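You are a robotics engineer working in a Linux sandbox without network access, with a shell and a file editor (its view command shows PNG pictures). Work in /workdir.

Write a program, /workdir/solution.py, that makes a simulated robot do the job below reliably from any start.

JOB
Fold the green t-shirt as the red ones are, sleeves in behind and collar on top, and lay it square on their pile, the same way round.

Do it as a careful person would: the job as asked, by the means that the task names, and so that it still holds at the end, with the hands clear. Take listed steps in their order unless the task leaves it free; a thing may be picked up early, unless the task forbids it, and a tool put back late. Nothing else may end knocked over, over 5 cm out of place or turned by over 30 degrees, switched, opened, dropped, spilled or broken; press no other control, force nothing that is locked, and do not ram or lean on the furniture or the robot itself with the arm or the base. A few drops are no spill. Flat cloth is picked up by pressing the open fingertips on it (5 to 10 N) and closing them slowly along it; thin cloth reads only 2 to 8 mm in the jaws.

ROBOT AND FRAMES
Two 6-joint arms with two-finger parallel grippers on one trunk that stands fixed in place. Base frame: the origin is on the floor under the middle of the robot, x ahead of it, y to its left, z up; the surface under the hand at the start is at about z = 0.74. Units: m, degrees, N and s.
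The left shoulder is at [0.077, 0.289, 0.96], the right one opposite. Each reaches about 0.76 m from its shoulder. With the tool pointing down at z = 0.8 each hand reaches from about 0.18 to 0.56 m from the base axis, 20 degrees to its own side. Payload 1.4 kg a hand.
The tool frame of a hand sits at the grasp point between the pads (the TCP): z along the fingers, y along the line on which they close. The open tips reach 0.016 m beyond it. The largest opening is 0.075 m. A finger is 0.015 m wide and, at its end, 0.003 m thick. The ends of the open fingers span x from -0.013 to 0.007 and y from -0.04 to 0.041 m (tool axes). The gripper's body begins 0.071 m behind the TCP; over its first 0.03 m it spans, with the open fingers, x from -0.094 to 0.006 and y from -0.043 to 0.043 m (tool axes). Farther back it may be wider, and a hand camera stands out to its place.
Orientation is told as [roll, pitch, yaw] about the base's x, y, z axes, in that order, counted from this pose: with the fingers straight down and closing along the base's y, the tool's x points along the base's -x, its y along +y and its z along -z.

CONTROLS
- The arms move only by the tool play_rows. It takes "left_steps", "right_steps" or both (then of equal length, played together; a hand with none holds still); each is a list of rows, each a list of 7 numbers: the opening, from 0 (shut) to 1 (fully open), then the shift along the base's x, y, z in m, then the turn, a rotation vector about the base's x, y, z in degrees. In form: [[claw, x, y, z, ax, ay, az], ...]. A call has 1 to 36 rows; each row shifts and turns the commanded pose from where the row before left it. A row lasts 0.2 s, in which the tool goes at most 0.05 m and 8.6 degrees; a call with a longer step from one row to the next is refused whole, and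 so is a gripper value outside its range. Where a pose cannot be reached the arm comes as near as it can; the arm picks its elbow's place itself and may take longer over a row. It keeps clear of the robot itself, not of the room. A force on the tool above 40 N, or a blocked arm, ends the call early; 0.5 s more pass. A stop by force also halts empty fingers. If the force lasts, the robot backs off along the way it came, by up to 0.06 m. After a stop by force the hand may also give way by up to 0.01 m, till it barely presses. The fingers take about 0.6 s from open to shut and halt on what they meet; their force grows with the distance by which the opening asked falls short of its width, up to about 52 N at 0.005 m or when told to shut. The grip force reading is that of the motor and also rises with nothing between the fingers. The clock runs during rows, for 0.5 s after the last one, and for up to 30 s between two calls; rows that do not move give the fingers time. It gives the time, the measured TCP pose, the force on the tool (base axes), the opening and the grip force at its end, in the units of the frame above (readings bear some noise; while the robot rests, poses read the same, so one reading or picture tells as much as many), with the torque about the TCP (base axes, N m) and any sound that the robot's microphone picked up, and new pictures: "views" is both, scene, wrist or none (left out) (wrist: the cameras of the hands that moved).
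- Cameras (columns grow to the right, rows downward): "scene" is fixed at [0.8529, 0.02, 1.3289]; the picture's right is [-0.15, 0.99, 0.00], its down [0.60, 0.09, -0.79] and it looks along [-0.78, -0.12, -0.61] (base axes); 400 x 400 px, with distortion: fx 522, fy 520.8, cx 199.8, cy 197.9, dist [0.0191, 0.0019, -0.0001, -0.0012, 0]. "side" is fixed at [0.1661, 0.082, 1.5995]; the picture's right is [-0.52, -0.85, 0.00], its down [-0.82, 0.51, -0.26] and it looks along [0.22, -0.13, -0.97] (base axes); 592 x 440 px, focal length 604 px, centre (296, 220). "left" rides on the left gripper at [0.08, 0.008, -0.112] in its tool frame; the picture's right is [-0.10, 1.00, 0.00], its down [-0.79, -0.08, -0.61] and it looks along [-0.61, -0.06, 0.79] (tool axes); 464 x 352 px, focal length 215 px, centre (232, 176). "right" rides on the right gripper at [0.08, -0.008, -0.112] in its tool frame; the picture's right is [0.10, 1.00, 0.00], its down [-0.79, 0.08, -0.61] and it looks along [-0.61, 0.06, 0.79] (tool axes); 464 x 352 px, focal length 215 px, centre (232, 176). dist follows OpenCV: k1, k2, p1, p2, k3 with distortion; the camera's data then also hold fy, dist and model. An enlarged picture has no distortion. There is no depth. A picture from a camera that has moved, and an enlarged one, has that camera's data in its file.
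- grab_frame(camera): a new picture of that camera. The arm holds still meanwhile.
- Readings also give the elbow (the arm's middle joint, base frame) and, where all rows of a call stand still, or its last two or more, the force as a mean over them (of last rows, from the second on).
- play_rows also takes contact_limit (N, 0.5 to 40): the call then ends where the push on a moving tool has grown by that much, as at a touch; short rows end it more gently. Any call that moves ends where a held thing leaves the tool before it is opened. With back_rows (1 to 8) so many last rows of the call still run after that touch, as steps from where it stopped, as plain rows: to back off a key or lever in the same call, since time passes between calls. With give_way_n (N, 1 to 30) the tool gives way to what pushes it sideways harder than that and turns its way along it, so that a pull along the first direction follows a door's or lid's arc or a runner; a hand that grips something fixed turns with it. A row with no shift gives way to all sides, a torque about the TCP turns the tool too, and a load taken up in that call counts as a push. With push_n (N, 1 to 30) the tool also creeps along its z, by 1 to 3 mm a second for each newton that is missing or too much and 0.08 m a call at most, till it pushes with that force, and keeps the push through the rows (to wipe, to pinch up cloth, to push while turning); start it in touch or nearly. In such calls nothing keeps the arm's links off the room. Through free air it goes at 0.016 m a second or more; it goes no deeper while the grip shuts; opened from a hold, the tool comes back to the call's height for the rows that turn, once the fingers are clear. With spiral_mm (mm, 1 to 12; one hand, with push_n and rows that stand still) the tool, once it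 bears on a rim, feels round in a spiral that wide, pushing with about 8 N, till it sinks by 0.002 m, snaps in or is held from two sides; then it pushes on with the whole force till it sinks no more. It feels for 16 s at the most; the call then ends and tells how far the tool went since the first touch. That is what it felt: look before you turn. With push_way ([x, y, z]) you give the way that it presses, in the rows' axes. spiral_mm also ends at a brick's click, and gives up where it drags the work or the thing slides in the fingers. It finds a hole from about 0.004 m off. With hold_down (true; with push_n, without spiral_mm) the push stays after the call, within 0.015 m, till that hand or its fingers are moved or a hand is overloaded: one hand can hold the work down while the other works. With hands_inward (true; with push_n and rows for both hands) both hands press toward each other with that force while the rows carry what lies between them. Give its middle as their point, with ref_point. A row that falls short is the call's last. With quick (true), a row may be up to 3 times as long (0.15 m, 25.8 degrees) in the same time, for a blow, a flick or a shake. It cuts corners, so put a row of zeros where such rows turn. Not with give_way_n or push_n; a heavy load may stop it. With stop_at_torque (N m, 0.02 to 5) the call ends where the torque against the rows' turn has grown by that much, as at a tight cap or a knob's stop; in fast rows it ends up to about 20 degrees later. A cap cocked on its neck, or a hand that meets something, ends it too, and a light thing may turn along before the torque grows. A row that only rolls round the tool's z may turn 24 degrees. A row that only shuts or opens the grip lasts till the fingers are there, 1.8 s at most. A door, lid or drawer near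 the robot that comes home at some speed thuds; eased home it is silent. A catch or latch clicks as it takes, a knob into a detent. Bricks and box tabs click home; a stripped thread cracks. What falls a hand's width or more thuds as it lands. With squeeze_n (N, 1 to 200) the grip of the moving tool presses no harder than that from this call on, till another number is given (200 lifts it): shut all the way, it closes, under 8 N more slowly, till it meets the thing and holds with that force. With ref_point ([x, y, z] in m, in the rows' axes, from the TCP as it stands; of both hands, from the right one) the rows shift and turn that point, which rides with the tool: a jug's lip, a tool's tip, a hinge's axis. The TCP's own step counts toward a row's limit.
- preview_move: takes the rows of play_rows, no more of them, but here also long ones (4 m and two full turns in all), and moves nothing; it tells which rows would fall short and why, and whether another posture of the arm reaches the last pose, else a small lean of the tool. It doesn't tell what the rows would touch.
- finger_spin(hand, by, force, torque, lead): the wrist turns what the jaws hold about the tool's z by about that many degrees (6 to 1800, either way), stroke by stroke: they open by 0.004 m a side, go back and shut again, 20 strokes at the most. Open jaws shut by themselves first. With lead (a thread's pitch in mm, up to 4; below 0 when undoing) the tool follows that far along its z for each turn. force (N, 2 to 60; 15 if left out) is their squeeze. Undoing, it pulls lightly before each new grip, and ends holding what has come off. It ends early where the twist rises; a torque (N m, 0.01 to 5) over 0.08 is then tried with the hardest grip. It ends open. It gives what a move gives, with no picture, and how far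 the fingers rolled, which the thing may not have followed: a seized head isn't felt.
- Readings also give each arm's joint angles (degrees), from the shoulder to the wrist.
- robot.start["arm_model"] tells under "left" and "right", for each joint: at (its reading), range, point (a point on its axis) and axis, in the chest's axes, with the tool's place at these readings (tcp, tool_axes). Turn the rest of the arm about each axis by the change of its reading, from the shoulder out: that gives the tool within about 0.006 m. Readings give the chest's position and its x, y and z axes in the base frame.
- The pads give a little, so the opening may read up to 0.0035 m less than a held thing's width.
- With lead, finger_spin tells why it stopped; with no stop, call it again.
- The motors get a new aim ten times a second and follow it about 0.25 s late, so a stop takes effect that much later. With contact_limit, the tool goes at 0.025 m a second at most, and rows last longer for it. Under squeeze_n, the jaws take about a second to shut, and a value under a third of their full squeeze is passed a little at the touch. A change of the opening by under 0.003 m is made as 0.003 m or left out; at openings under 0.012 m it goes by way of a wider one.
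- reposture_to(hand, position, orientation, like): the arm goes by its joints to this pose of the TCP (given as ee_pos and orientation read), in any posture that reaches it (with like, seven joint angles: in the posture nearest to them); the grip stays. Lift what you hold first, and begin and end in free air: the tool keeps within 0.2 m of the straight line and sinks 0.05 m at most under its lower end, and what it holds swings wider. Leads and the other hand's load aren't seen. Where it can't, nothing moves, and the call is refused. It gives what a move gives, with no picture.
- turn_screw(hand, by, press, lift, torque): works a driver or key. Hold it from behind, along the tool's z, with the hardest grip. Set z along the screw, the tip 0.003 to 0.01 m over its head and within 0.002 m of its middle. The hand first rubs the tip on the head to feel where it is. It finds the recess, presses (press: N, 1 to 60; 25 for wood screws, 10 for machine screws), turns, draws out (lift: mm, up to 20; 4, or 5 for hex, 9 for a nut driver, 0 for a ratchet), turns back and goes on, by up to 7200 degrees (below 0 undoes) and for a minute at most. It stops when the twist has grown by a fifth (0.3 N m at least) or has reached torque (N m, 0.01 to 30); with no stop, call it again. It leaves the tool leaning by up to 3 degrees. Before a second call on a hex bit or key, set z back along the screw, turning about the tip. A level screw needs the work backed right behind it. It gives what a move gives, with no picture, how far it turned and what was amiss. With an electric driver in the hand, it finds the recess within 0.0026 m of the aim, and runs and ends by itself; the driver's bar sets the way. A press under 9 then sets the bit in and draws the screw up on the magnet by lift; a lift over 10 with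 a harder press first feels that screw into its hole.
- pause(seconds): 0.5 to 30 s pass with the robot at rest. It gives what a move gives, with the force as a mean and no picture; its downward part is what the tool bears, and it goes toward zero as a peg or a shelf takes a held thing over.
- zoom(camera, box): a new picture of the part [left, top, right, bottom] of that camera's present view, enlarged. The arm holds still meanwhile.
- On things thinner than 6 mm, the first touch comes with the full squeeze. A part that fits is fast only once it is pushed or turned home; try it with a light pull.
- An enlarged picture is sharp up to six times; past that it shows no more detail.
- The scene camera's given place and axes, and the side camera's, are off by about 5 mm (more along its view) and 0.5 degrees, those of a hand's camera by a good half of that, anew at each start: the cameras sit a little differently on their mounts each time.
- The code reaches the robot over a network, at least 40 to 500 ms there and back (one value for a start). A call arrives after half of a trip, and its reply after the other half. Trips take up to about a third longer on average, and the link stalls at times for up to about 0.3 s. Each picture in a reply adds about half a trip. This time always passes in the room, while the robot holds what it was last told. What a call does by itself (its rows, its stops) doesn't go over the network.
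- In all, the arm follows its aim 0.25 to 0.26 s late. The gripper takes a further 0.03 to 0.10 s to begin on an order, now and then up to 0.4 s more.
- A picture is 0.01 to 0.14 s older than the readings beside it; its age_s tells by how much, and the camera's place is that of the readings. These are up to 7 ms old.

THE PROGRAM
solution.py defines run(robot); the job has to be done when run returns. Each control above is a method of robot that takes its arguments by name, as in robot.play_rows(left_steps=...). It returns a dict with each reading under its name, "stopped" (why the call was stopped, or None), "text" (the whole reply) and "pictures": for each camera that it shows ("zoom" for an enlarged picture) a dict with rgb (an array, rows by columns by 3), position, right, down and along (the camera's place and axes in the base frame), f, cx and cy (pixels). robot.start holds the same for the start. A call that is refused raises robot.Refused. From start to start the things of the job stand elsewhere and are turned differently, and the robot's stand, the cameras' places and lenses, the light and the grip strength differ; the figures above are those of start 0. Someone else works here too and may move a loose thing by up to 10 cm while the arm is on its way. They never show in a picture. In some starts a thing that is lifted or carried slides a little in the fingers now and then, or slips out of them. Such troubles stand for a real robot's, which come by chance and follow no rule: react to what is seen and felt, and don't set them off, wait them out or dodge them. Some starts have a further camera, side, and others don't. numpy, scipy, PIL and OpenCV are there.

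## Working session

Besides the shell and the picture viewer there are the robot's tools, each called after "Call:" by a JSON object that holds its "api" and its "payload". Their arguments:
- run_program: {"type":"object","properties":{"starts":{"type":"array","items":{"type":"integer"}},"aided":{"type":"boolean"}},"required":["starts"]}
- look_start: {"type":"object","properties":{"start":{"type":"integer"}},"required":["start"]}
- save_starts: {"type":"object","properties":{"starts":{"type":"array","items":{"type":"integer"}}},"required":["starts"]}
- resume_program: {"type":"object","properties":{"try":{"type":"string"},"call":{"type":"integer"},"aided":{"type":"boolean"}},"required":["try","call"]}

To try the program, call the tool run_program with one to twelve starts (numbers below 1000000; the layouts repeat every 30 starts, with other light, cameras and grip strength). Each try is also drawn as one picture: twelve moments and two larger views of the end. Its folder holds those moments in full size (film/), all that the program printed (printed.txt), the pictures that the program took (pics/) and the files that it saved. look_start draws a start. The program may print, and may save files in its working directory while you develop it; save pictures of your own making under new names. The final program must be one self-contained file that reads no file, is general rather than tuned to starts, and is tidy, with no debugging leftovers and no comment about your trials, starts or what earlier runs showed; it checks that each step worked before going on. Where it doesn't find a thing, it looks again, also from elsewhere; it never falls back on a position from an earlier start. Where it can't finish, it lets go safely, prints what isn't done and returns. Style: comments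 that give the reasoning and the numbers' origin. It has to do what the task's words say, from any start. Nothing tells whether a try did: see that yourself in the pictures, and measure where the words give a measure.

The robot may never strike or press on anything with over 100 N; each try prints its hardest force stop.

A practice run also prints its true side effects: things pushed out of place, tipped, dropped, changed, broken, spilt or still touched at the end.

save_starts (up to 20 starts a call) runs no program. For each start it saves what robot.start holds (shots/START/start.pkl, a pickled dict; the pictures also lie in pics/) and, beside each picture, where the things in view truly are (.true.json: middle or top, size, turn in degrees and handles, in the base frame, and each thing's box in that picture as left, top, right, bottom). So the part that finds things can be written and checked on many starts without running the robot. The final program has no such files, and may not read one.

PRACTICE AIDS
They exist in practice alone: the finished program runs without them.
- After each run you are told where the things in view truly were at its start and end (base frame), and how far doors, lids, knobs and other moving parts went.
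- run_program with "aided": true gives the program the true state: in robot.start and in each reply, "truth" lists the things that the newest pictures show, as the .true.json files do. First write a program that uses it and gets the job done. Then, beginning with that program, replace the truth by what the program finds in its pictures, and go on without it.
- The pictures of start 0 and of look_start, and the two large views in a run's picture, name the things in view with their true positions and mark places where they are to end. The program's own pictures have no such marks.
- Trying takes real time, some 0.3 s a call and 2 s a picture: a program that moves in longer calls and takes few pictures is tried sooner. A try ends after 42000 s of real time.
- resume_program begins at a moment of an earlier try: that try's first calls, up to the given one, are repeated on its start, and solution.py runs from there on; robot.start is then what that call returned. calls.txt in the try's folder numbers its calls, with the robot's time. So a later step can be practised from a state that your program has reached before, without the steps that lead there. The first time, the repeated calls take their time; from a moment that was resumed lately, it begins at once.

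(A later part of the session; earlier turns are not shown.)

```bash
cd /workdir; cat src/f_job.py
```

```text
# ---------------------------------------------------------------- the job

NEAREST = 0.27      # closer to the robot than this, a hand at the table would meet its platform
INSET = 0.021       # a corner is pinched this far inside its tip, where it is wider than the jaws
EDGE_OPENING = 0.55     # 41 mm: one finger lands beside the edge and pushes all its layers into the jaws
FOLD_LINE = 0.088   # the side folds lie this far from the middle
STRIP_WIDTH = 0.189 # between the two side folds, with the cloth that their rounded edges take up
ALONE = 0.022       # one hand alone folds a cone and not a line, and has to go this much farther
SLEEVE_ROOT = np.array([0.362, 0.155])      # just inside the shoulder's edge, in line with the side seam
FOLDED = np.array([0.229, 0.189])           # a folded red shirt, from its fold to its collar's tips and across
SIGNS = ((1, "+"), (-1, "-"))
FOLDED_AFTER = ("half", "across", "pile", "nudge")      # the steps after which the shirt is folded up
UNFOLDED = "isn't folded and on the pile"
CHEST = np.array([-0.035, -0.009])          # where its print shows, from its middle
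SEAT = np.array([0.006, -0.003])            # where its middle shows on the pile, whose Box lacks the collars' fine tips
HITCH = np.array([0.012, 0.02])             # the folded shirt is drawn this far inside a corner of its fold
SIDE_HITCH = np.array([0.065, 0.012])       # or of its open end, where the lower half stops 4 cm short
# Arcs for folding: the way gone and the height, as shares of the whole way. A side comes
# down early and is drawn flat; the collar's end stays up, or it would drag the rest along.
FLAP_ARC = [(0.07, 0.2), (0.2, 0.34), (0.38, 0.4), (0.58, 0.32), (0.76, 0.16), (0.9, 0.04), (1, 0)]
HALF_ARC = [((1 - math.cos(a)) / 2, 0.225 * math.sin(a)) for a in np.radians([30, 60, 90, 120, 150, 180])]


class Lay:
    """A way to lay the shirt down, as measured in top views: u runs from the held edge along the cloth, v to the left.
    The cloth hangs `drop` from hands that are `span` apart, the right one `lead` ahead, and comes to lie
    within the outline `cloth`. `needs` is what the next steps must get at: one of the hands, at one of the places,
    so far from its shoulder. `firm` says how bad it is if cloth hangs over the table's edge."""

    def __init__(self, drop, span, cloth, needs, lead=0, firm=1):
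        self.drop, self.span, self.cloth, self.needs, self.lead, self.firm = drop, span, cloth, needs, lead, firm

    def site(self, table, pile):
        """The best place and turn for this lay, and how far its needs fall short there. Each bound costs the square
        of what it is passed by; where all can be kept, the lay is straight ahead and close to the robot."""
        choices = np.meshgrid(np.arange(NEAREST, 0.4, 0.005), np.arange(-0.35, 0.35, 0.01), np.arange(-50, 51, 2))
        x, y, yaw = map(np.ravel, choices)
        along = np.c_[np.cos(np.radians(yaw)), np.sin(np.radians(yaw))]
        centre = np.c_[x + self.span / 2 * np.abs(along[:, 1]), y]

        def place(u, v):
            return centre + u * along + v * turned(along, 90)

        def over(length):
            return length.clip(0)**2

        def stretch(hand, point, most):
            return over(norm(point - SHOULDER[hand][:2]) - most) + over(NEAREST - point[:, 0])

        cloth = np.array([place(*p) for p in np.linspace(self.cloth, np.roll(self.cloth, 1, 0), 3, endpoint=False).reshape(-1, 2)])
        to_pile = -pile.depth(cloth).max(0)
        # When both pinch next, the left hand has to keep 17 cm beside the right arm, and both well inside the table's edge.
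        pinches = np.array([place(*places[0]) for _, places, _ in self.needs[:2]])
        left, right = pinches - SHOULDER["right"][:2]
        faults = over(0.17 - (left * turned(unit(right), 90)).sum(1)) + over(0.035 - table.depth(pinches).min(0))
        faults += over(0.03 - to_pile) + self.firm / 10 * over(-table.depth(cloth).min(0))
        faults += sum(np.min([stretch(hand, place(*p), most) for hand in hands for p in places], 0)
                      for hands, places, most in self.needs)
        run = sum(stretch(hand, place(self.drop, side * self.span / 2), 0.75) for hand, side in SIDE.items())
        k = (faults + 0.1 * run + 0.02 * over(0.105 - to_pile) + 1e-5 * (x + 3 * y**2 + (yaw / 30)**2)).argmin()
        return Box(centre[k], float(yaw[k]), (0, 0)), math.sqrt(faults[k])


# A hand pinches up to 0.66 m from its shoulder and lets go up to 0.75 m from it; 4 cm are kept to spare. Where
# the fingers must close one way, the place given is that of the wrist, 12 cm behind the tilted tips.
# The first lay may come down as a rope, which would slide off the table if it lay within 7 cm of the edge.
LAYS = {"spread": Lay(0.33, 0.48, [(-0.015, 0.25), (0.29, 0.1), (0.25, -0.26), (-0.015, -0.25), (-0.07, 0)],
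                      [(["left"], [(0.27, 0.08)], 0.62), (["right"], [(0.23, -0.18)], 0.62)], firm=10),
        "hem": Lay(0.42, 0.27, [(-0.03, 0.15), (0.335, 0.236), (0.43, 0), (0.335, -0.236), (-0.03, -0.15)],
                   [(["left"], [(-0.01, -0.14)], 0.62), (["right"], [(0.305, -0.21)], 0.62)]),
        "side": Lay(0.42, 0.33, [(0, 0.26), (0.3, 0.26), (0.44, -0.16), (0.17, -0.26), (0, -0.2), (-0.03, 0)],
                    [(["left"], [(0.155, 0.195)], 0.5), (["right"], [(0.3, -0.15)], 0.62)], lead=0.06),
        "over": Lay(0.33, 0.35, [(-0.025, 0.21), (0.1, 0.26), (0.24, 0.21), (0.33, -0.14), (0.1, -0.26), (-0.025, -0.21)],
                    [(HANDS, [(0.195, 0.185)], 0.62), (HANDS, [(0.315, -0.105)], 0.62),
                     (["left"], [(0.01, -0.09), (0.16, -0.09)], 0.55), (["right"], [(0.01, -0.32), (0.16, -0.32)], 0.55),
                     (["left"], [(0.01, 0.11)], 0.71), (["right"], [(0.01, 0.11)], 0.71)], firm=10)}


class Lane(Box):
    """The hands' way for a Lay whose held edge is to end at `centre`, with the cloth toward `yaw` from it."""

    def __init__(self, centre, yaw, lay):
        super().__init__(centre, yaw, (0, 0))
        self.lay, self.runs = lay, dict.fromkeys(HANDS, lay.drop + 0.06)

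    def line(self, gone, width):
        """The point midway between the hands, and how far their line is turned because one has a shorter run."""
        left, right = (min(self.runs[hand], (self.lay.drop + 0.06) * (1 - gone)) for hand in HANDS)
        return self.world([(left + right) / 2, 0]), math.degrees(math.atan2(right - left, width))

    def stations(self, points, span):
        """From the points up to the top, and from there down, for hands `span` apart."""
        start, across = (points["left"] + points["right"]) / 2, points["left"] - points["right"]
        lead, high = self.lay.lead, self.lay.drop + 0.035
        width = math.sqrt(max(span**2 - lead**2, 0.01))
        square = wrap(self.yaw + 90 - heading(across))
        peak, fan = self.line(0, width)
        up, down = {}, {}
        for hand, side in SIDE.items():
            def station(centre, fan, z, share, width, slope):
                (along, rise), turn = way(slope), (square + fan) * share
                ahead = -side * lead / 2 * share * at(-along * way(self.yaw), rise)
                return at(centre + side * width / 2 * way(heading(across) + turn), TABLE + z) + ahead, turn, UPRIGHT
            up[hand] = [(at(points[hand], TABLE + 0.06), 0, UPRIGHT),
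                        station(start + 0.25 * (peak - start), fan, 0.17, 0.4, min(norm(across), width), 90),
                        station(start + 0.65 * (peak - start), fan, 0.1 + 0.55 * high, 0.85, width - 0.03, 90),
                        station(peak, fan, high, 1, width + 0.015, 90)]
            down[hand] = [station(*self.line(gone, width), 0.009 + (high - 0.009) * left, 1, width + more, slope)
                          for gone, left, more, slope in ((0.05, 0.88, 0.012, 90), (0.25, 0.66, 0.012, 75), (0.5, 0.42, 0.012, 55),
                                                          (0.75, 0.2, 0.008, 35), (0.9, 0.06, 0.003, 15), (1, 0, -0.002, 0))]
        return up, down

    def shorten(self, rig, points, span):
        """Takes as much off each hand's run as its arm is too short for, with a centimetre to spare."""
        while min(self.runs.values()) > 0.2:
            short = {hand for wide in (span, span + 0.06) for hand, up in self.stations(points, wide)[0].items()
                     if rig.reach(hand, up[-1][0] + at(0.01 * way(self.yaw), 0), self.yaw) is None}
            if not short:
                break
            self.runs = {hand: min(run - 0.01 * (hand in short), self.runs[OTHER[hand]] + 0.11) for hand, run in self.runs.items()}


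class Flap:
    """A Grip on an edge that is to be folded over to `end`. On the way the hand turns by `turn`
    and its tips swing back by `lean`; with `stroke` it draws the cloth flat as it leaves."""

    def __init__(self, grip, end, turn=0, lean=0, stroke=False):
        self.grip, self.end, self.turn, self.lean, self.stroke = grip, end, turn, lean, stroke


def mirrored(edge, xy, along, slack, height):
    """Where a point beyond the far fold belongs once that is made; `edge` is the near fold. It is
    drawn taut `along` the fold, and left short by `slack` so as not to drag the shirt."""
    u, v = edge.local(xy)
    return at(edge.world([u + along, 2 * STRIP_WIDTH - v + slack]), TABLE + height)


def axle_for(hitch):
    """Cloth drawn by one point follows as a trailer does: there is a point beyond its
    middle that only ever moves toward the hitch. For a flat load their distances from
    the middle multiply to the square of the load's mean radius, here 78 mm."""
    middle = np.array([0.005, 0])      # the sleeves lie toward the collar
    return middle - unit(hitch - middle) * 0.078**2 / norm(hitch - middle)


def trailed(box, hitch, pull):
    """Where a Box comes to lie when its hitch is drawn straight on by `pull`."""
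    rod = hitch - axle_for(hitch)
    off = math.radians(wrap(box.yaw + heading(rod) - heading(pull)))
    yaw = box.yaw + math.degrees(2 * math.atan(math.tan(off / 2) * math.exp(-norm(pull) / norm(rod))) - off)
    return Box(box.world(hitch) + pull - turned(hitch, yaw), yaw, box.size)


class Job(Bench):
    def __init__(self, robot):
        super().__init__(robot)
        self.history = []       # the steps done so far
        self.undone = UNFOLDED  # what is still wrong with the shirt, or None
        self.unplanned = []     # the grips for which no way has been found since the last look
        self.fetches = 0        # how often the shirt has been drawn nearer since the last step

    def lay_out(self):
        """Chooses the ground for each lay."""
        self.look_round()
        self.sites = {}
        for name, lay in LAYS.items():
            self.sites[name], short = lay.site(self.table, self.pile)
            trace("site", name, self.sites[name].centre, self.sites[name].yaw, round(short, 3))
            if short > 0.06:
                raise Trouble("too little of the table is within both arms' reach")
        self.touch_table(HANDS)
        self.bare_pile = self.pile      # as it was last seen without the green shirt
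        self.history.append("start")

    def corner_grip(self, tip, yaw=None, stray=90, opening=OPENING):
        """A grip just inside a corner. After a miss the jaws go wider and close another way."""
        inward, _ = self.top.inward(tip)
        yaw = (heading(inward) if yaw is None else yaw) + (0, 45, -45, 90)[self.misses % 4]
        xy = tip + (INSET + 0.003 * min(self.misses, 2)) * inward
        if self.top.z > PILE_TOP:       # cloth that overhangs the pile has nothing to be pressed against
            xy = self.pile.world(np.clip(self.pile.local(xy), 0.012 - self.pile.size / 2, self.pile.size / 2 - 0.012))
        return Grip(xy, yaw, stray, self.ground(xy), min(0.65, opening + 0.1 * self.misses))

    def ground(self, xy):
        return PILE_TOP if self.pile.depth(xy) > -0.02 else TABLE

    def lay(self, spots, points, span, lane):
        """Lifts the held cloth, draws it taut and lays it toward the robot, so that the table drags it flat."""
        rig = self.rig
        up, down = lane.stations(points, span)
        self.carry(spots, up, 0.3)
        for _ in range(6):
            told, got = (norm(rig.tip("left", q["left"]) - rig.tip("right", q["right"]))
                         for q in (rig.aim, {hand: rig.posture(hand) for hand in HANDS}))
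            trace("stretch", round(told, 3), round(got, 3), [float(rig.width(h)) for h in HANDS])
            span += 0.03
            wider = {hand: way[-1:] for hand, way in lane.stations(points, span)[0].items()}
            # Taut cloth holds the soft arms back from their aim.
            if told - got > 0.02 or any(not rig.holds(hand) or self.route(spots[hand], wider[hand])[0] is None for hand in HANDS):
                break
            self.carry(spots, wider, 0.15)
        taut = lane.stations(points, got)[1]
        if all(q is not None for hand in HANDS for q in self.route(spots[hand], taut[hand])):
            down = taut
        self.carry(spots, down, 0.24)
        self.let_go(spots, down, -0.012 * way(lane.yaw))

    def lanes(self, name, points, span):
        """The Lane at the site of a lay, and one a little farther out."""
        site = self.sites[name]
        for more in (0, 0.025):
            lane = Lane(site.world([more, 0]), site.yaw, LAYS[name])
            lane.shorten(self.rig, points, span)
            trace("lane", lane.centre, lane.yaw, {h: round(r, 2) for h, r in lane.runs.items()})
            yield lane

    def pinch_and_lay(self, name, grips, span):
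        points = {hand: grip.xy for hand, grip in grips.items()}
        for lane in self.lanes(name, points, span):
            up, down = lane.stations(points, span)
            spots = self.plan(grips, {hand: up[hand] + down[hand] for hand in HANDS})
            if spots:
                self.pinch(spots)
                self.lay(spots, points, span, lane)
                return True
        trace("no plan", points)
        self.unplanned += [grips] * (name != "over")
        return False

    def drag(self, hand, grip, pull, turn=0):
        """Draws the cloth a little way over the table, if that hand can."""
        stations = {hand: [(at(grip.xy + gone * pull, TABLE + z), gone * turn, UPRIGHT)
                           for gone, z in ((0, 0.015), (0.2, 0.025), (0.8, 0.025), (1, 0.014))]}
        spots = self.plan({hand: grip}, stations)
        if spots:
            trace("drag", hand, grip.xy, pull, round(turn))
            self.pinch(spots)
            self.carry(spots, stations, 0.12)
            self.let_go(spots, stations, 0.015 * unit(pull))
        return bool(spots)

    def fetch(self, grips):
        """Where one of two grips is too far for its hand, the other hand draws it to 0.6 m from that shoulder."""
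        far = [hand for hand, grip in grips.items() if norm(grip.xy - SHOULDER[hand][:2]) > 0.635]
        if len(far) != 1:
            return False
< truncated lines 249-575 >
...The hand trails its aim and the cloth stretches, so that the aim lies a little beyond the pile's place; at a
        # far pile, where the hand lies flat, 2 cm. There the way can't swing out enough, and ends in a hook of 15 degrees.
        beyond, hook = ((0.013, -0.02), 15) if self.pile_distance() > 0.65 else ((-0.003, -0.01), 0)
        # The longer the way, the farther the cloth swings round: by 3.5 degrees for 20 cm.
        yaw = self.pile.yaw - hook + np.interp(norm(self.pile.centre - bundle.centre), [0.56, 0.76], [-2.5, 1])
        axle, first, last = hitch - rod * way(line), way(bundle.yaw + line), way(yaw + line)
        end = self.pile.world(SEAT + beyond + hitch) - rod * last
        a, b, t = bundle.world(axle), end - straight * last, np.linspace(0, 1, 80)[:, None]
        curves = []
        for ahead, behind in itertools.product((0.03, 0.06, 0.1, 0.15, 0.2, 0.3, 0.4), repeat=2):
            p, q = a + ahead * first, b - behind * last
            track = (1 - t)**3 * a + 3 * t * (1 - t) * ((1 - t) * p + t * q) + t**3 * b
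            facing = unit((1 - t)**2 * (p - a) + 2 * t * (1 - t) * (q - p) + t * t * (b - q))
            steer = math.degrees(math.atan(rod * (norm(np.diff(facing, axis=0)) / norm(np.diff(track, axis=0))).max()))
            places = np.vstack([track + rod * facing, end + rod * last])
            # A gentle curve is best, unless it leads more than 0.68 m from the shoulder, where the hand lies flat.
            curves.append((steer + 400 * max(0, norm(places - SHOULDER["right"][:2]).max() - 0.68), steer, places, facing))
        effort, steer, places, facing = min(curves, key=lambda curve: curve[0])
        # The arm ends at 0.76 m, and has to cut across what lies beyond.
        out = places - SHOULDER["right"][:2]
        places = places - unit(out) * (norm(out) - 0.75).clip(0)[:, None]
        turns = [wrap(heading(v) - heading(first)) for v in (*facing, last)]
        gone = np.r_[0, np.cumsum(norm(np.diff(places, axis=0)))]
        stops = np.linspace(0, gone[-1], max(4, math.ceil(gone[-1] / 0.03)) + 1)
        places = np.array([np.interp(stops, gone, x) for x in places.T]).T
        return places, np.interp(stops, gone, turns), effort - 130 * straight, steer

    def hitch_grip(self, bundle, hitch, stray=15):
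        """A grip across the fold, or toward the collar across the side. With one finger beyond the edge,
        both halves come into the jaws; held by its top alone, the shirt would shear."""
        xy = bundle.world(hitch - 0.003 * min(self.misses, 2) * unit(hitch))
        stray = max(stray, 15 + 15 * min(self.misses, 2))
        return Grip(xy, bundle.yaw + 90 * (hitch[0] < 0), stray, self.ground(xy) + 0.003, 0.6, strict=0.2)

    def onto_pile(self, bundle):
        """Tows the folded shirt by a corner of its fold over the table and up onto the pile.
        Hung from one hand it would fall into a tent, and the other hand doesn't reach that far."""
        hitch = HITCH - bundle.size / 2
        grip = self.hitch_grip(bundle, hitch)
        paths = [self.tow_path(bundle, hitch, straight) for straight in (0.2, 0.17, 0.14, 0.11, 0.08, 0.04)]
        for places, turns, effort, steer in sorted(paths, key=lambda path: path[2]):
            trace("tow", [round(path[2]) for path in paths], round(effort), round(steer), norm(places - SHOULDER["right"][:2]).max().round(2))
            to_go = np.r_[np.cumsum(norm(np.diff(places, axis=0))[::-1])[::-1], 0]
            # Drawn low over the pile's edge, the cloth would take the pile along; the last stretch flattens it again.
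            # Far out the hand lies so flat that it has to go higher too, for its camera's sake.
            heights = np.maximum.reduce([
                np.interp(to_go, [0, 0.03, 0.12, 0.2, 0.3, 0.4], [0.014, 0.02, 0.06, 0.06, 0.03, -0.017]) + PILE_TOP,
                np.interp(-self.pile.depth(places), [0.02, 0.12], [PILE_TOP + 0.042, TABLE]) * (to_go > 0.15),
                np.interp(norm(places - SHOULDER["right"][:2]), [0.63, 0.72, 0.75], TABLE + np.array([0, 0.07, 0.105]))])
            heights[0] = grip.z + 0.012
            stations = {"right": [(at(xy, z), turn, UPRIGHT) for xy, z, turn in zip(places, heights, turns)]}
            spots = steer < 70 and self.plan({"right": grip}, stations)
            if spots:
                break
        else:
            trace("no plan", grip.xy)
            return False
        self.pinch(spots)
        self.carry(spots, stations, 0.12)
        snap(self.rig, "tow", ("side", "right"))
        self.let_go(spots, stations, 0.015 * way(self.pile.yaw + heading(hitch)))
        return True

    def hand_across(self, bundle):
        """Tows the folded shirt with the left hand to where the right one can take it, 0.6 m from its shoulder."""
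        hitch = HITCH - bundle.size / 2
        grip, line = self.hitch_grip(bundle, hitch), bundle.yaw + heading(hitch - axle_for(hitch))
        pulls = [SHOULDER["right"][:2] + 0.6 * way(yaw) - grip.xy for yaw in range(0, 70, 5)]
        pulls = [pull for pull in pulls if abs(wrap(heading(pull) - line)) < 45 and self.pile.depth(grip.xy + pull) < -0.06]
        for pull in sorted(pulls, key=lambda pull: self.tow_path(trailed(bundle, hitch, pull), hitch, 0.08)[2]):
            if self.drag("left", grip, pull, wrap(trailed(bundle, hitch, pull).yaw - bundle.yaw)):
                return True
        return False

    def askew(self, bundle):
        """How far each corner of the folded shirt is from the pile's corner, along and across."""
        return np.abs(self.pile.local(bundle.corners()) - Box(SEAT, 0, FOLDED).corners())

    def nudge(self, bundle):
        """Draws a corner a little way, if that sets the shirt squarer on the pile. Cloth can't be pushed, so the pull
        has to lead away from its middle. At the open end the layers may part, so that is the second choice."""
        def misfit(box):
            return (self.askew(box)**4).mean()**0.25

        options = []
        for end, side in itertools.product((-1, 1), repeat=2):
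            hitch = (bundle.size / 2 - (HITCH if end < 0 else SIDE_HITCH)) * [end, side]
            pulls = [pull for pull in area(Box((0, 0), 0, (0.09, 0.09)), 0.0041)
                     if pull @ way(bundle.yaw + heading(hitch)) > 0.2 * norm(pull)]
            costs = [misfit(trailed(bundle, hitch, pull)) + 0.02 * norm(pull) + 0.002 * (end > 0) for pull in pulls]
            options.append((min(costs), hitch, pulls[np.argmin(costs)]))
        for (cost, hitch, pull), stray in itertools.product(sorted(options, key=lambda option: option[0]), (15, 45)):
            if cost > misfit(bundle) - 0.002 or self.pile.depth(bundle.world(hitch)) < -0.005:
                continue
            grip, after = self.hitch_grip(bundle, hitch, stray), trailed(bundle, hitch, pull)
            # The cloth stretches by some 5 mm before it slides.
            whole, turn, high = pull + 0.005 * unit(pull), wrap(after.yaw - bundle.yaw), max(0.016, norm(pull) * 0.8)
            stations = {"right": [(at(grip.xy + gone * whole, PILE_TOP + z), gone * turn, UPRIGHT)
                                  for gone, z in ((0, 0.008), (0.2, high), (0.7, high), (1, 0.013))]}
            spots = self.plan({"right": grip}, stations)
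            if spots:
                trace("nudge", hitch, pull, "expect", self.pile.local(after.centre), round(wrap(after.yaw - self.pile.yaw), 1))
                self.pinch(spots)
                self.carry(spots, stations, 0.06)
                self.let_go(spots, stations, 0.01 * unit(pull))
                return True
        return False

    def fault(self, bundle):
        """What keeps the shirt on the pile from being neat, or None. The task allows 25 mm
        in size and place and 15 mm of sticking out; some of that is kept for errors of sight."""
        top = self.top
        chest = bundle.local(top.grid.xy[top.printed]).mean(0)
        # The collar's own edge would count as a crease, so its 6 cm are left out.
        creases = top.creases(Box(bundle.world([-0.03, 0]), bundle.yaw, bundle.size - [0.06, 0]))
        trace("lies", self.pile.local(bundle.centre), round(wrap(bundle.yaw - self.pile.yaw), 1), bundle.size, "askew", self.askew(bundle).max().round(3), "out", -bundle.depth(top.rim).min().round(3), "fill", (top.area / bundle.size.prod()).round(2), "chest", chest, "creases", round(creases * 1e4, 1))
        checks = {"isn't of the pile's size": (np.abs(bundle.size - FOLDED) > 0.023).any(),
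                  "isn't square on the pile": self.askew(bundle).max() > 0.023,
                  "sticks out": bundle.depth(top.rim).min() < -0.014 or top.area < 0.88 * bundle.size.prod(),
                  "has its collar out of place": (np.abs(chest - CHEST) > 0.025).any(),
                  "isn't smooth": creases > 0.0004}
        return next((text for text, found in checks.items() if found), None)

    def last(self):
        return self.history[-1]

    def site(self):
        """Where the last lay was made."""
        return self.sites[next((name for name in reversed(self.history) if name in LAYS), "spread")]

    def repeats(self, name):
        """How often in a row that step has been the last."""
        return len(list(itertools.takewhile(name.__eq__, reversed(self.history))))

    def attempt(self, name, step, *things):
        """Tries a step. It is noted unless it has left the shirt as it was: if it doesn't apply or misses the cloth."""
        done = True
        try:
            done = step(*things)
        except Miss:
            done = False
            self.misses += 1
            raise
        finally:
            if done:
                self.history.append(name)
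                self.misses = self.fetches = 0
        return done

    def survey(self):
        """Looks at the shirt where the last step has left it, and at the height of its edges there."""
        last = self.last()
        if last in ("pile", "nudge"):
            top = self.take_in(self.look_at_pile(), PILE_TOP + 0.013, tag="after_" + last)
            if top.area > 0.02 and self.pile.depth(top.rim.mean(0)) > 0:
                return top
        site = self.site()
        middle, size, z = {"start": (site.local(self.top.outline.mean(0)), (0.3, 0.3), 0.003),
                           "over": ((0.16, 0), (0.42, 0.5), 0.003),
                           "strip": ((0.1, 0), (0.3, 0.5), 0.007),
                           "half": ((0.1, 0.1), (0.3, 0.32), 0.015),
                           "across": ((0.14, -0.05), (0.34, 0.36), 0.015),
                           "pile": ((0.2, 0), (0.5, 0.52), 0.015)}.get(last, ((0.2, 0), (0.5, 0.52), 0.003))
        return self.look(area(Box(site.world(middle), site.yaw, size)), z=TABLE + z, tag="after_" + last)

    def advance(self, patient):
        """Looks at the shirt and does the next step; returns whether the job is over.
        As long as it is `patient`, it begins again with a shirt that hasn't come out neat."""
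        if not self.history:
            self.lay_out()
        last, before, top = self.last(), self.pile, self.survey()
        if not len(top.rim):
            raise Trouble("the shirt is nowhere to be seen")
        keen = self.misses < 4
        bundle = self.bundle() if last in FOLDED_AFTER else None
        if bundle and top.z > PILE_TOP:
            self.undone = self.fault(bundle)
            trace("fault", self.undone)
            amiss = self.askew(bundle).max() > 0.021
            # A pile that has come along with the shirt would only go on doing so.
            steady = last == "pile" or norm(self.pile.centre - before.centre) < 0.012
            if amiss and keen and steady and self.repeats("nudge") < 3 and self.attempt("nudge", self.nudge, bundle):
                return False
            # Beyond 0.71 m the hand wouldn't get any farther a second time.
            if not (self.undone and patient and self.pile_distance() < 0.71):
                return True
        elif bundle and keen:
            self.look_at_pile()
            if self.attempt("pile", self.onto_pile, bundle):
                return False
            if self.repeats("across") < 2 and self.attempt("across", self.hand_across, bundle):
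                return False
        self.undone = UNFOLDED
        strip = self.outline_box(self.site().yaw - 90) if last == "strip" and keen else None
        if strip and self.repeats("strip") < 3 and self.attempt("strip", self.fold_hem_corner, strip):
            return False
        if strip and strip.size[0] > 0.395 and 0.16 < strip.size[1] < 0.212 and self.attempt("half", self.fold_in_half, strip):
            return False
        lie = find_lies(top)[0]
        trace("lie", round(lie.merit, 2), round(lie.yaw), round(top.area, 3))
        # Turned over neatly, the shirt shows 0.8 to 0.9 m of its flat rim. With much less, it is better laid out again.
        steps = [("strip", self.fold_far_side)] if last == "strip" or last == "over" and (lie.merit > 0.72 or not patient) else []
        steps += [("over", self.turn_over)]
        # A step that has been repeated without laying the shirt out gives way to the next.
        lays = [("side", self.lay_by_side)] * (self.repeats("side") < 3 + int(lie.merit > 0.8))
        lays += [("hem", self.lay_by_hem)] * (self.repeats("hem") < 2)
        sleeves = [("sleeves", self.lay_by_sleeves)] * (last == "spread")
        steps += sleeves + lays if lie.print_shows() > 0.001 else lays + sleeves
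        steps += [("side", lambda lie: self.lay_by_side(lie, guessing=True))] * (last in ("spread", "sleeves"))
        self.unplanned = []
        if keen and lie.merit > 0.35 and top.area > 0.05:
            if any(self.attempt(name, step, lie) for name, step in steps):
                return False
            self.fetches += 1
            if self.fetches < 3 and any(map(self.fetch, self.unplanned)):
                return False
        self.attempt("spread", self.spread, self.tips(lie))
        return False


def run(robot):
    """Folding takes eight steps if all goes well. Up to the 30th a poor result is
    begun again, which leaves 15 to bring the last attempt onto the pile."""
    job, troubles = Job(robot), []
    for step in range(45):
        if overdue(job): break  # DEV
        try:
            if job.advance(patient=step < 30):
                break
            troubles = []
        except Miss as miss:
            trace("MISS", miss)
            troubles = [miss]
            if job.misses == 9:
                break
        except (Trouble, robot.Refused, ValueError) as trouble:     # the last comes of fitting a shape to nothing
            trace("TROUBLE", trouble)
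            troubles.append(trouble)
            job.stand_back()
            if len(troubles) == 4:
                break
    trace("END", job.undone)
    if job.undone:
        job.stand_back()
        print(f"Not done: the green shirt {job.undone}.", *(f"In the end, {trouble}." for trouble in troubles[-1:]))
```

```bash
cd /workdir; sed -n 245,580p src/f_job.py
```

```text
        """Where one of two grips is too far for its hand, the other hand draws it to 0.6 m from that shoulder."""
        far = [hand for hand, grip in grips.items() if norm(grip.xy - SHOULDER[hand][:2]) > 0.635]
        if len(far) != 1:
            return False
        grip = grips[far[0]]
        # Cloth can't be pushed, so the pull has to lead away from the shirt's middle.
        outward = unit(grip.xy - self.top.grid.xy[self.top.shirt].mean(0))
        pulls = [SHOULDER[far[0]][:2] + 0.6 * way(yaw) - grip.xy for yaw in range(-90, 91, 2)]
        pulls = [pull for pull in pulls if norm(pull) < min(0.17, pull @ outward / 0.3)
                 and min(self.table.depth(grip.xy + pull), -self.pile.depth(grip.xy + pull)) > 0.05]
        return bool(pulls) and self.drag(OTHER[far[0]], grip, min(pulls, key=norm))

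    def tips(self, lie):
        """Places to hang the shirt from, best first. A sleeve is best of all."""
        top, last = self.top, self.last()
        reach = norm(top.rim - top.grid.xy[top.shirt].mean(0))
        tips = top.rim[[k for k in np.argsort(-reach) if reach[k] >= np.roll(reach, 8 - k)[:17].max()]]
        if last in FOLDED_AFTER and top.printed.any():
            # By its fold, where the print is, the shirt would stay folded.
            tips = tips[np.argsort(-norm(tips - top.grid.xy[top.printed].mean(0)))]
        elif last != "start":
            # The near tips were held last and would give the same lay again; the far ones hung lowest.
            tips = tips[np.argsort(-self.site().local(tips)[:, 0])]
        # Of the sleeves, the one on the right as seen from the front leads to the shirt's lying face up.
        sleeves = [lie.sleeve_tip(side) for side, sign in (SIGNS[::-1] if lie.print_shows() > 0.001 else SIGNS)
                   if lie.merit > 0.5 and lie.shows("sleeve" + sign, "shoulder" + sign) > 0.5]
        if last == "strip":
            sleeves = [top.rim.mean(0) + 0.1 * way(self.site().yaw - 90)]     # they lie on top, halfway to the collar
        tips = [tip for tip in sleeves if tip is not None] + list(tips)
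        # Every second time that this hasn't led on to folding, the next tip has its turn.
        vain = list(itertools.takewhile("over".__ne__, reversed(self.history))).count("spread")
        return np.roll(tips, -(vain // 2 % 3 + self.misses // 2), axis=0)

    def trail(self, tips):
        """Hangs the shirt from a tip and trails it out on the table, toward the right. Gives the trail's direction, and
        the right hand's Spot, as that keeps hold of the tip; the left hand serves where only it gets there, and lets go."""
        site = self.sites["spread"]
        far, *ends = site.world([[0.25, 0.11], *([u, -0.27] for u in (0.03, 0.06, 0.09, 0.12))])
        # What hangs lowest comes down near the high point, and has to stay within the left hand's reach.
        out = far - SHOULDER["left"][:2]
        far, *ends = np.array([far, *ends]) - unit(out) * max(0, norm(out) - 0.56)
        near = SHOULDER["right"][:2] + 0.62 * unit(far - SHOULDER["right"][:2])
        holding, laying = (0.42, 0.3, 0.21, 0.15, 0.1), (0.42, 0.3, 0.19, 0.09, 0.012)
        ways = [("right", far, ends[0], holding),
                ("left", far, next((p for p in ends if self.table.depth(p) > 0.04), ends[-1]), laying),
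                ("right", near, ends[0], holding)]
        choices = [pair for some in (tips[:1], tips[1:3], tips[3:]) for pair in itertools.product(ways, some)]
        for (hand, high, end, heights), tip in choices:
            grip = self.corner_grip(tip)
            up = [at(grip.xy, grip.z + 0.08), at((grip.xy + high) / 2, TABLE + 0.3), at(high, TABLE + 0.53)]
            down = [at(high + (end - high) * gone, TABLE + z) for gone, z in zip((0.1, 0.25, 0.5, 0.75, 1), heights)]
            # High up the tips have to point outward. They swing out early, so that the elbow needn't straighten and brake.
            up, down = ([(p, 0, np.interp(p[2] - TABLE, [0.12, 0.3, 0.53], [0, 48, 92]) * unit((p - SHOULDER[hand])[:2]))
                         for p in points] for points in (up, down))
            spots = self.plan({hand: grip}, {hand: up + down})
            if spots:
                break
        else:
            raise Trouble("the shirt lies out of reach")
        self.pinch(spots)
        self.carry(spots, {hand: up}, 0.19)
        self.carry(spots, {hand: down}, 0.27)
        if hand == "left":
            self.let_go(spots, {hand: down}, 0.012 * unit(end - high))
        return Box(end, heading(end - high), (0, 0)), {} if hand == "left" else spots

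    def spread(self, tips):
        """Trails the shirt out by a tip, takes what hung lowest too and lays it down by both.
        Below a sleeve hangs the other sleeve or the opposite hem corner, and both lay the shirt open."""
        trail, held = self.trail(tips)
        behind, length = (0.31, 0.38) if held else (0.23, 0.54)
        ground = Box(trail.world([-behind, 0]), trail.yaw, (length, 0.26))
        for self.misses in range(3):
            top = self.look(area(ground), ["left"] if held else HANDS, tag="trail", whole=not held)
            if held and not self.rig.holds("right") or not len(top.rim):
                raise Trouble("the shirt has slipped out")
            rim = trail.local(top.rim)
            low = top.rim[(norm(rim) * (rim[:, 0] < 0)).argmax()]
            grips = {"left": self.corner_grip(low)}
            if not held:
                grips["right"] = self.corner_grip(top.rim[norm(top.rim - low).argmax()])
            points = {"right": trail.centre} | {hand: grip.xy for hand, grip in grips.items()}
            span = min(0.42, norm(low - points["right"]))
            lane = next(self.lanes("spread", points, span))
            spots = self.plan(grips, {hand: lane.stations(points, span)[0][hand][:1] for hand in grips})
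            if not spots:
                break
            try:
                self.pinch(spots)
            except Miss as miss:
                trace("MISS", miss)
                continue
            self.lay(held | spots, points, span, lane)
            return True
        raise Trouble("the shirt's other end can't be taken")

    def lay_by_sleeves(self, lie):
        """Lays the shirt down again by both sleeves, if it has come down aslant with its collar away from the robot."""
        site, tips = self.sites["spread"], [lie.sleeve_tip(side) for side in (1, -1)]
        if any(tip is None for tip in tips) or norm(tips[0] - tips[1]) < 0.3 or abs(wrap(lie.yaw - site.yaw)) > 90:
            return False
        tips.sort(key=lambda tip: -site.local(tip)[1])
        return self.pinch_and_lay("spread", {hand: self.corner_grip(tip) for hand, tip in zip(HANDS, tips)}, 0.42)

    def lay_by_side(self, lie, guessing=False):
        """Lays the shirt across, with its collar to the right, by the hem corner and the sleeve of one side.
        The sleeve's tip may leave a pleat across the chest, and is far to reach; its root is the other choice.
        When `guessing`, a sharp tip beyond a plain hem and side counts as the sleeve, even if that is rolled up."""
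        found = []
        for side, sign in SIGNS:
            place = SLEEVE_ROOT * [1, side]
            fit = lie.near(place)
            # Where a lay has left a pleat across the chest, each end needs its own fit.
            upper = fit if self.last() in ("hem", "side") and fit.share > 0.52 else lie
            hem, tip = lie.hem_corner(side), upper.sleeve_tip(side)
            if hem is None or tip is None or lie.shows("side" + sign) < 0.2:
                continue
            # With the collar to the right, side 1 is the far one; brought near, it turns the shirt over.
            face_up = (lie.print_shows() > 0.001) != (side > 0)
            if self.last() == "side" and lie.merit > 0.8 and not face_up:
                continue
            if guessing:
                known = min(lie.shows("hem" + sign), lie.shows("side" + sign)) > 0.6 and self.top.inward(tip)[1] < 0.25
            else:
                known = upper.shows("sleeve" + sign) + upper.shows("shoulder" + sign, "neck" + sign) > 0.45
            if known and 0.21 < norm(hem - tip) < 0.42:
                bad = max(self.top.inward(hem)[1], self.top.inward(tip)[1]) - face_up
                found.append((bad, hem, self.corner_grip(tip), 0.325))
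                if fit.share > 0.6:
                    root = Grip(fit.world(place), fit.yaw + 90 + 28 * side, 45, opening=EDGE_OPENING)
                    found.append((bad + 0.3 * (-1)**self.repeats("side"), hem, root, 0.335))
        for bad, hem, grip, span in sorted(found, key=lambda option: option[0]):
            trace("side", round(bad, 2), hem, grip.xy, span)
            grips = {"left": self.corner_grip(hem, heading(grip.xy - hem), opening=EDGE_OPENING), "right": grip}
            if self.pinch_and_lay("side", grips, span):
                return True
        return False

    def lay_by_hem(self, lie):
        corners = [lie.hem_corner(side) for side in (1, -1)]
        if any(p is None for p in corners) or lie.shows("hem+", "hem-") + lie.shows("side+", "side-") < 0.7:
            return False
        # With side 1 in the left hand, the shirt comes down with the same face up.
        pairs = (corners, corners[::-1]) if lie.print_shows() > 0.001 else (corners[::-1], corners)
        along = heading(corners[0] - corners[1])
        choices = [{hand: self.corner_grip(corner, along, opening=EDGE_OPENING) for hand, corner in zip(HANDS, pair)}
                   for pair in pairs if pair[0][1] > pair[1][1] - 0.1]
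        return any(self.pinch_and_lay("hem", grips, 0.27) for grips in choices)

    def turn_over(self, lie):
        """Turns the face-up shirt over by one of its fold lines, so that the side beyond falls on its back."""
        places = {"left": np.array([0.016, FOLD_LINE + 0.022]), "right": np.array([0.382, FOLD_LINE + 0.005])}
        if abs(wrap(lie.yaw + 90 - self.sites["side"].yaw)) > 35 or lie.print_shows() < 0.001:
            return False
        fits = {hand: lie.near(place) for hand, place in places.items()}
        points = {hand: fits[hand].world(place) for hand, place in places.items()}
        span = norm(points["left"] - points["right"])
        trace("turn_over?", round(lie.print_shows(), 4), [round(float(f.share), 2) for f in fits.values()], round(span, 3), points)
        if min(fit.share for fit in fits.values()) < 0.78 or span < 0.27:
            return False
        # The hem is open. One finger goes down beside it, so that front and back are both pushed into
        # the jaws, where they read 3 mm or more; the front alone reads 2 mm.
        least = 0.0026 if self.misses < 2 else 0.001
        grips = {"left": Grip(points["left"], fits["left"].yaw + 90, 15, opening=EDGE_OPENING, least=least),
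                 "right": Grip(points["right"], fits["right"].yaw, 90)}
        return self.pinch_and_lay("over", grips, 0.345)

    def fold(self, flaps, arc):
        """Carries Flaps (hand -> Flap) over an arc and lets them go. The arc is given as
        pairs of the way gone and the height, both as shares of the whole way."""
        grips = {hand: flap.grip for hand, flap in flaps.items()}
        chords = {hand: flap.end[:2] - flap.grip.xy for hand, flap in flaps.items()}
        travel = unit(sum(chords.values()))

        def station(hand, start, gone, high):
            flap, chord = flaps[hand], chords[hand]
            z = TABLE + (flap.end[2] - TABLE) * min(1, 0.4 + 2 * gone) + norm(chord) * high
            lean = flap.grip.tilt * way(flap.grip.yaw) - travel * flap.lean * max(0, gone * 1.5 - 0.5)
            return at(start.xy + chord * gone, z), flap.turn * min(1, gone * 1.2), lean

        def arcs(starts):
            return {hand: [station(hand, starts[hand], gone, high) for gone, high in arc] for hand in flaps}

        spots = self.plan(grips, arcs(grips))
        if not spots:
            trace("no plan", {h: g.xy for h, g in grips.items()})
            return False
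        self.pinch(spots)
        stations = arcs(spots)
        if any(q is None for hand, spot in spots.items() for q in self.route(spot, stations[hand])):
            stations = arcs(grips)
        self.carry(spots, stations, 0.14)
        trace("folded", {h: (self.rig.tip(h), flaps[h].end, float(self.rig.width(h))) for h in spots})
        snap(self.rig, "fold", ("scene", "side") + tuple(spots))
        self.let_go(spots, stations, 0.03 * travel, [hand for hand, flap in flaps.items() if flap.stroke])
        return True

    def near_fold(self, lie):
        """The line of the first fold, as a Box with its origin at the hem; None if it isn't there or isn't straight."""
        rim = lie.local(self.top.rim)
        near = rim[(turned(self.top.normals, -lie.yaw)[:, 1] < -0.9) & (rim[:, 0] > 0.04) & (rim[:, 0] < 0.37) & (rim[:, 1] < 0)]
        if len(near) < 40 or abs(wrap(lie.yaw + 90 - self.site().yaw)) > 30:
            return None
        slope, offset = np.polyfit(*near.T, 1)
        rough = np.std(near[:, 1] - offset - slope * near[:, 0])
        trace("near fold", round(offset, 3), round(offset + 0.4 * slope, 3), "rough", round(rough, 4))
        if rough > 0.005 or max(abs(offset + FOLD_LINE), abs(offset + 0.4 * slope + FOLD_LINE)) > 0.03:
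            return None
        return Box(lie.world([0, offset]), lie.yaw + math.degrees(math.atan(slope)), (0, 0))

    def hem_flap(self, edge, corner, slack):
        """The far hem corner, taken by its side seam."""
        grip = Grip(corner.world([0.02, -0.016 - 0.003 * min(self.misses, 2)]), corner.yaw, 45, opening=EDGE_OPENING)
        return Flap(grip, mirrored(edge, grip.xy, -0.004, slack, 0.015), lean=40)

    def fold_far_side(self, lie):
        """Folds the far side and its sleeve onto the back, square to the near fold. Each is held by an edge, and
        the hand turns as that edge has to: the sleeve would otherwise go on pointing away, and end doubled back.
        Where only one arm reaches that far, it takes the sleeve and leaves the hem corner for the next step."""
        edge, tip = self.near_fold(lie), lie.sleeve_tip(1)
        if edge is None or tip is None:
            return False
        hem = self.hem_flap(edge, Box(lie.near(HEM_CORNER).world(HEM_CORNER), lie.yaw, (0, 0)), 0.005)
        sleeve, flaps = Box(tip, lie.near(SLEEVE_TIP).yaw, (0, 0)), []
        cuff, shoulder = unit(CUFF - SLEEVE_TIP), unit(SHOULDER_SEAM - SLEEVE_TIP)
        for slack, (along, inward) in itertools.product((0.018, 0.018 - ALONE), ((cuff, shoulder), (shoulder, cuff))):
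            xy, yaw = sleeve.world(0.018 * along + (0.013 + 0.003 * min(self.misses, 2)) * inward), sleeve.yaw + heading(along)
            flaps.append(Flap(Grip(xy, yaw, 30, opening=EDGE_OPENING, strict=0), mirrored(edge, xy, 0.004, slack, 0.025),
                              turn=2 * wrap(edge.yaw - yaw, 180), stroke=True))
        choices = [{"left": hem, "right": flap} for flap in flaps[:2]] + [{hand: flap} for flap in flaps[2:] for hand in HANDS]
        return any(self.fold(choice, FLAP_ARC) for choice in choices)

    def fold_hem_corner(self, strip):
        """Folds in the far hem corner, if that still stands out from the strip."""
        edge = self.near_fold(Box(strip.world([0, FOLD_LINE] - strip.size / 2), strip.yaw, (0, 0)))
        if edge is None:
            return False
        rim = edge.local(self.top.rim)
        corner = rim[(rim @ [-0.6, 1]).argmax()]
        trace("hem corner", corner)
        if corner[0] > 0.05 or corner[1] < STRIP_WIDTH + 0.02:
            return False
        flap = self.hem_flap(edge, Box(edge.world(corner), edge.yaw, (0, 0)), 0.005 - ALONE)
        return any(self.fold({hand: flap}, FLAP_ARC) for hand in HANDS)

    def outline_box(self, yaw):
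        """The rectangle that the folded shirt fills, turned about `yaw`; None if it has no four sides."""
        top = self.top
        off = wrap(np.degrees(np.arctan2(top.normals[:, 1], top.normals[:, 0])) - yaw, 90)
        box = Box(top.rim.mean(0), yaw + off[(np.abs(off[:, None] - off) < 8).sum(1).argmax()], (0, 0))
        for _ in range(4):
            rim, out = box.local(top.rim), turned(top.normals, -box.yaw)
            sides = [rim[out @ way(90 * k) > 0.9] for k in range(4)]
            if min(map(len, sides)) < 8:
                return None
            ahead, left, behind, right = edges = [np.median(side[:, k % 2]) for k, side in enumerate(sides)]
            # The turn that fits all four sides best, without the spurs and steps that lie over 12 mm off them.
            sides = [side[np.abs(side[:, k % 2] - edges[k]) <= TRIM] for k, side in enumerate(sides)]
            along, beside = np.vstack([turned(side - side.mean(0), -90 * k - 90) for k, side in enumerate(sides)]).T
            turn = math.degrees(along @ beside / (along @ along))
            box = Box(box.world([(ahead + behind) / 2, (left + right) / 2]), box.yaw + turn, (ahead - behind, left - right))
        trace("box", box.centre, round(box.yaw, 1), box.size, "out", round(-box.depth(top.rim).min(), 3), "in", round(box.depth(top.rim).max(), 3), "creases", round(top.creases(box) * 1e4, 1))
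        return box

    def fold_in_half(self, strip):
        """Folds the collar's end over to the hem by its two corners. They are only 15 cm
        apart, so each hand leans toward its own side and the two pass each other."""
        rim = strip.local(self.top.rim)
        end = rim[np.abs(rim[:, 0] - strip.size[0] / 2 + 0.05) < 0.02, 1]
        # After a miss the fingers go farther into the cloth, and the hands change corners.
        inset = 0.004 * min(self.misses, 2)
        apart = max(0.14, np.ptp(end) - 0.026 - 2 * inset)
        corners = [np.array([rim[np.abs(rim[:, 1] - v + 0.004 * np.sign(v)) < 0.006, 0].max(initial=0) - 0.011 - inset, v])
                   for v in (end.min() + end.max()) / 2 + np.array([apart, -apart]) / 2 * (-1)**self.misses]
        for short, pair, tilt in itertools.product((0.01, 0.025, 0.04), (corners, corners[::-1]), (30, 36)):
            # The hands can't turn over with the cloth, which so runs on ahead of them in a bend. Stopping 1 cm short of the
            # hem then lets the collar's half cover it, as on the red shirts. Towing will shift that half to the far side.
            flaps = {hand: Flap(Grip(strip.world(corner), strip.yaw + 90 - 90 * SIDE[hand], 15, opening=0.45, tilt=tilt),
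                                at(strip.world(corner * [-1, 1] + [short, -0.012]), TABLE + 0.045))
                     for hand, corner in zip(HANDS, pair)}
            if self.fold(flaps, HALF_ARC):
                return True
        return False

    def bundle(self):
        """The shirt folded in half, as a Box from the fold to the collar's tips, whose yaw points to the collar;
        None if it isn't. Where it has been lost on the way, the print tells that yaw: it lies toward the fold."""
        top = self.top
        printed = top.grid.xy[top.printed]
        if len(printed) * top.grid.step**2 < 0.002:
            return None
        box = self.outline_box(self.pile.yaw if top.z > PILE_TOP else self.site().yaw + 90 if self.last() == "half" else
                               heading(top.grid.xy[top.shirt].mean(0) - printed.mean(0)))
        if box is None or not (0.16 < box.size[0] < 0.26 and 0.15 < box.size[1] < 0.23):
            return None
        # The outline lacks the last 5 mm of the collar's tips. On the table that end is still rolled
        # back from folding, and towing will draw it out to the length of the red shirts.
        seen = np.percentile(box.local(top.rim)[:, 0], 98) + box.size[0] / 2
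        tips = (seen + 0.005 if top.z > PILE_TOP else FOLDED[0]) - box.size[0]
        return Box(box.world([tips / 2, 0]), wrap(box.yaw), box.size + [tips, 0])

    def look_at_pile(self):
        """Finds the pile anew. Under the green shirt only a shift of it shows, as red beyond its edges.
        A small one is the upper shirt's alone, and then the green one belongs midway between the two."""
        views = self.views_of(area(Box(self.pile.centre, self.pile.yaw, self.pile.size + 0.08)), ["right"])
        grid = Grid(self.pile.centre, 0.28, 0.002)
        top = TopView(views, grid, PILE_FACE, 2.5)
        if (self.pile.depth(grid.xy[top.shirt]) > -0.02).mean() < 0.05 if top.area else True:
            self.pile = self.bare_pile = find_pile(views, grid, PILE_FACE) or self.pile
        else:
            bare = self.bare_pile
            red = bare.local(grid.xy[cv2.morphologyEx((top.red & ~top.shirt).astype(np.uint8), cv2.MORPH_OPEN, disc(2)) > 0])
            if len(red) > 200:
                low, high = np.percentile(red, [1, 99], axis=0)
                shift = (high - bare.size / 2 - 0.004).clip(0) + (low + bare.size / 2 + 0.004).clip(None, 0)
                shift -= np.clip(shift / 2, -0.01, 0.01)
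                if norm(shift) > norm(bare.local(self.pile.centre)):
                    self.pile = Box(bare.world(shift), bare.yaw, bare.size)
        trace("pile", vars(self.pile), views=views, outline=self.pile.corners(), z=PILE_FACE)
        self.rig.block = self.pile, PILE_TOP
        return views

    def pile_distance(self):
        return norm(self.pile.centre - SHOULDER["right"][:2])

    def tow_path(self, bundle, hitch, straight):
        """Places and turns of the hitch that bring the folded shirt square onto the pile, the last part
        `straight`; a figure for how hard that way is on the cloth and the arm; and its sharpest pull to the side."""
        # Over a long way cloth gives in its plane, and swings into line as a trailer of half the length would.
        rod, line = 0.088, heading(hitch - axle_for(hitch))
        # The hand trails its aim and the cloth stretches, so that the aim lies a little beyond the pile's place; at a
        # far pile, where the hand lies flat, 2 cm. There the way can't swing out enough, and ends in a hook of 15 degrees.
        beyond, hook = ((0.013, -0.02), 15) if self.pile_distance() > 0.65 else ((-0.003, -0.01), 0)
        # The longer the way, the farther the cloth swings round: by 3.5 degrees for 20 cm.
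        yaw = self.pile.yaw - hook + np.interp(norm(self.pile.centre - bundle.centre), [0.56, 0.76], [-2.5, 1])
        axle, first, last = hitch - rod * way(line), way(bundle.yaw + line), way(yaw + line)
```

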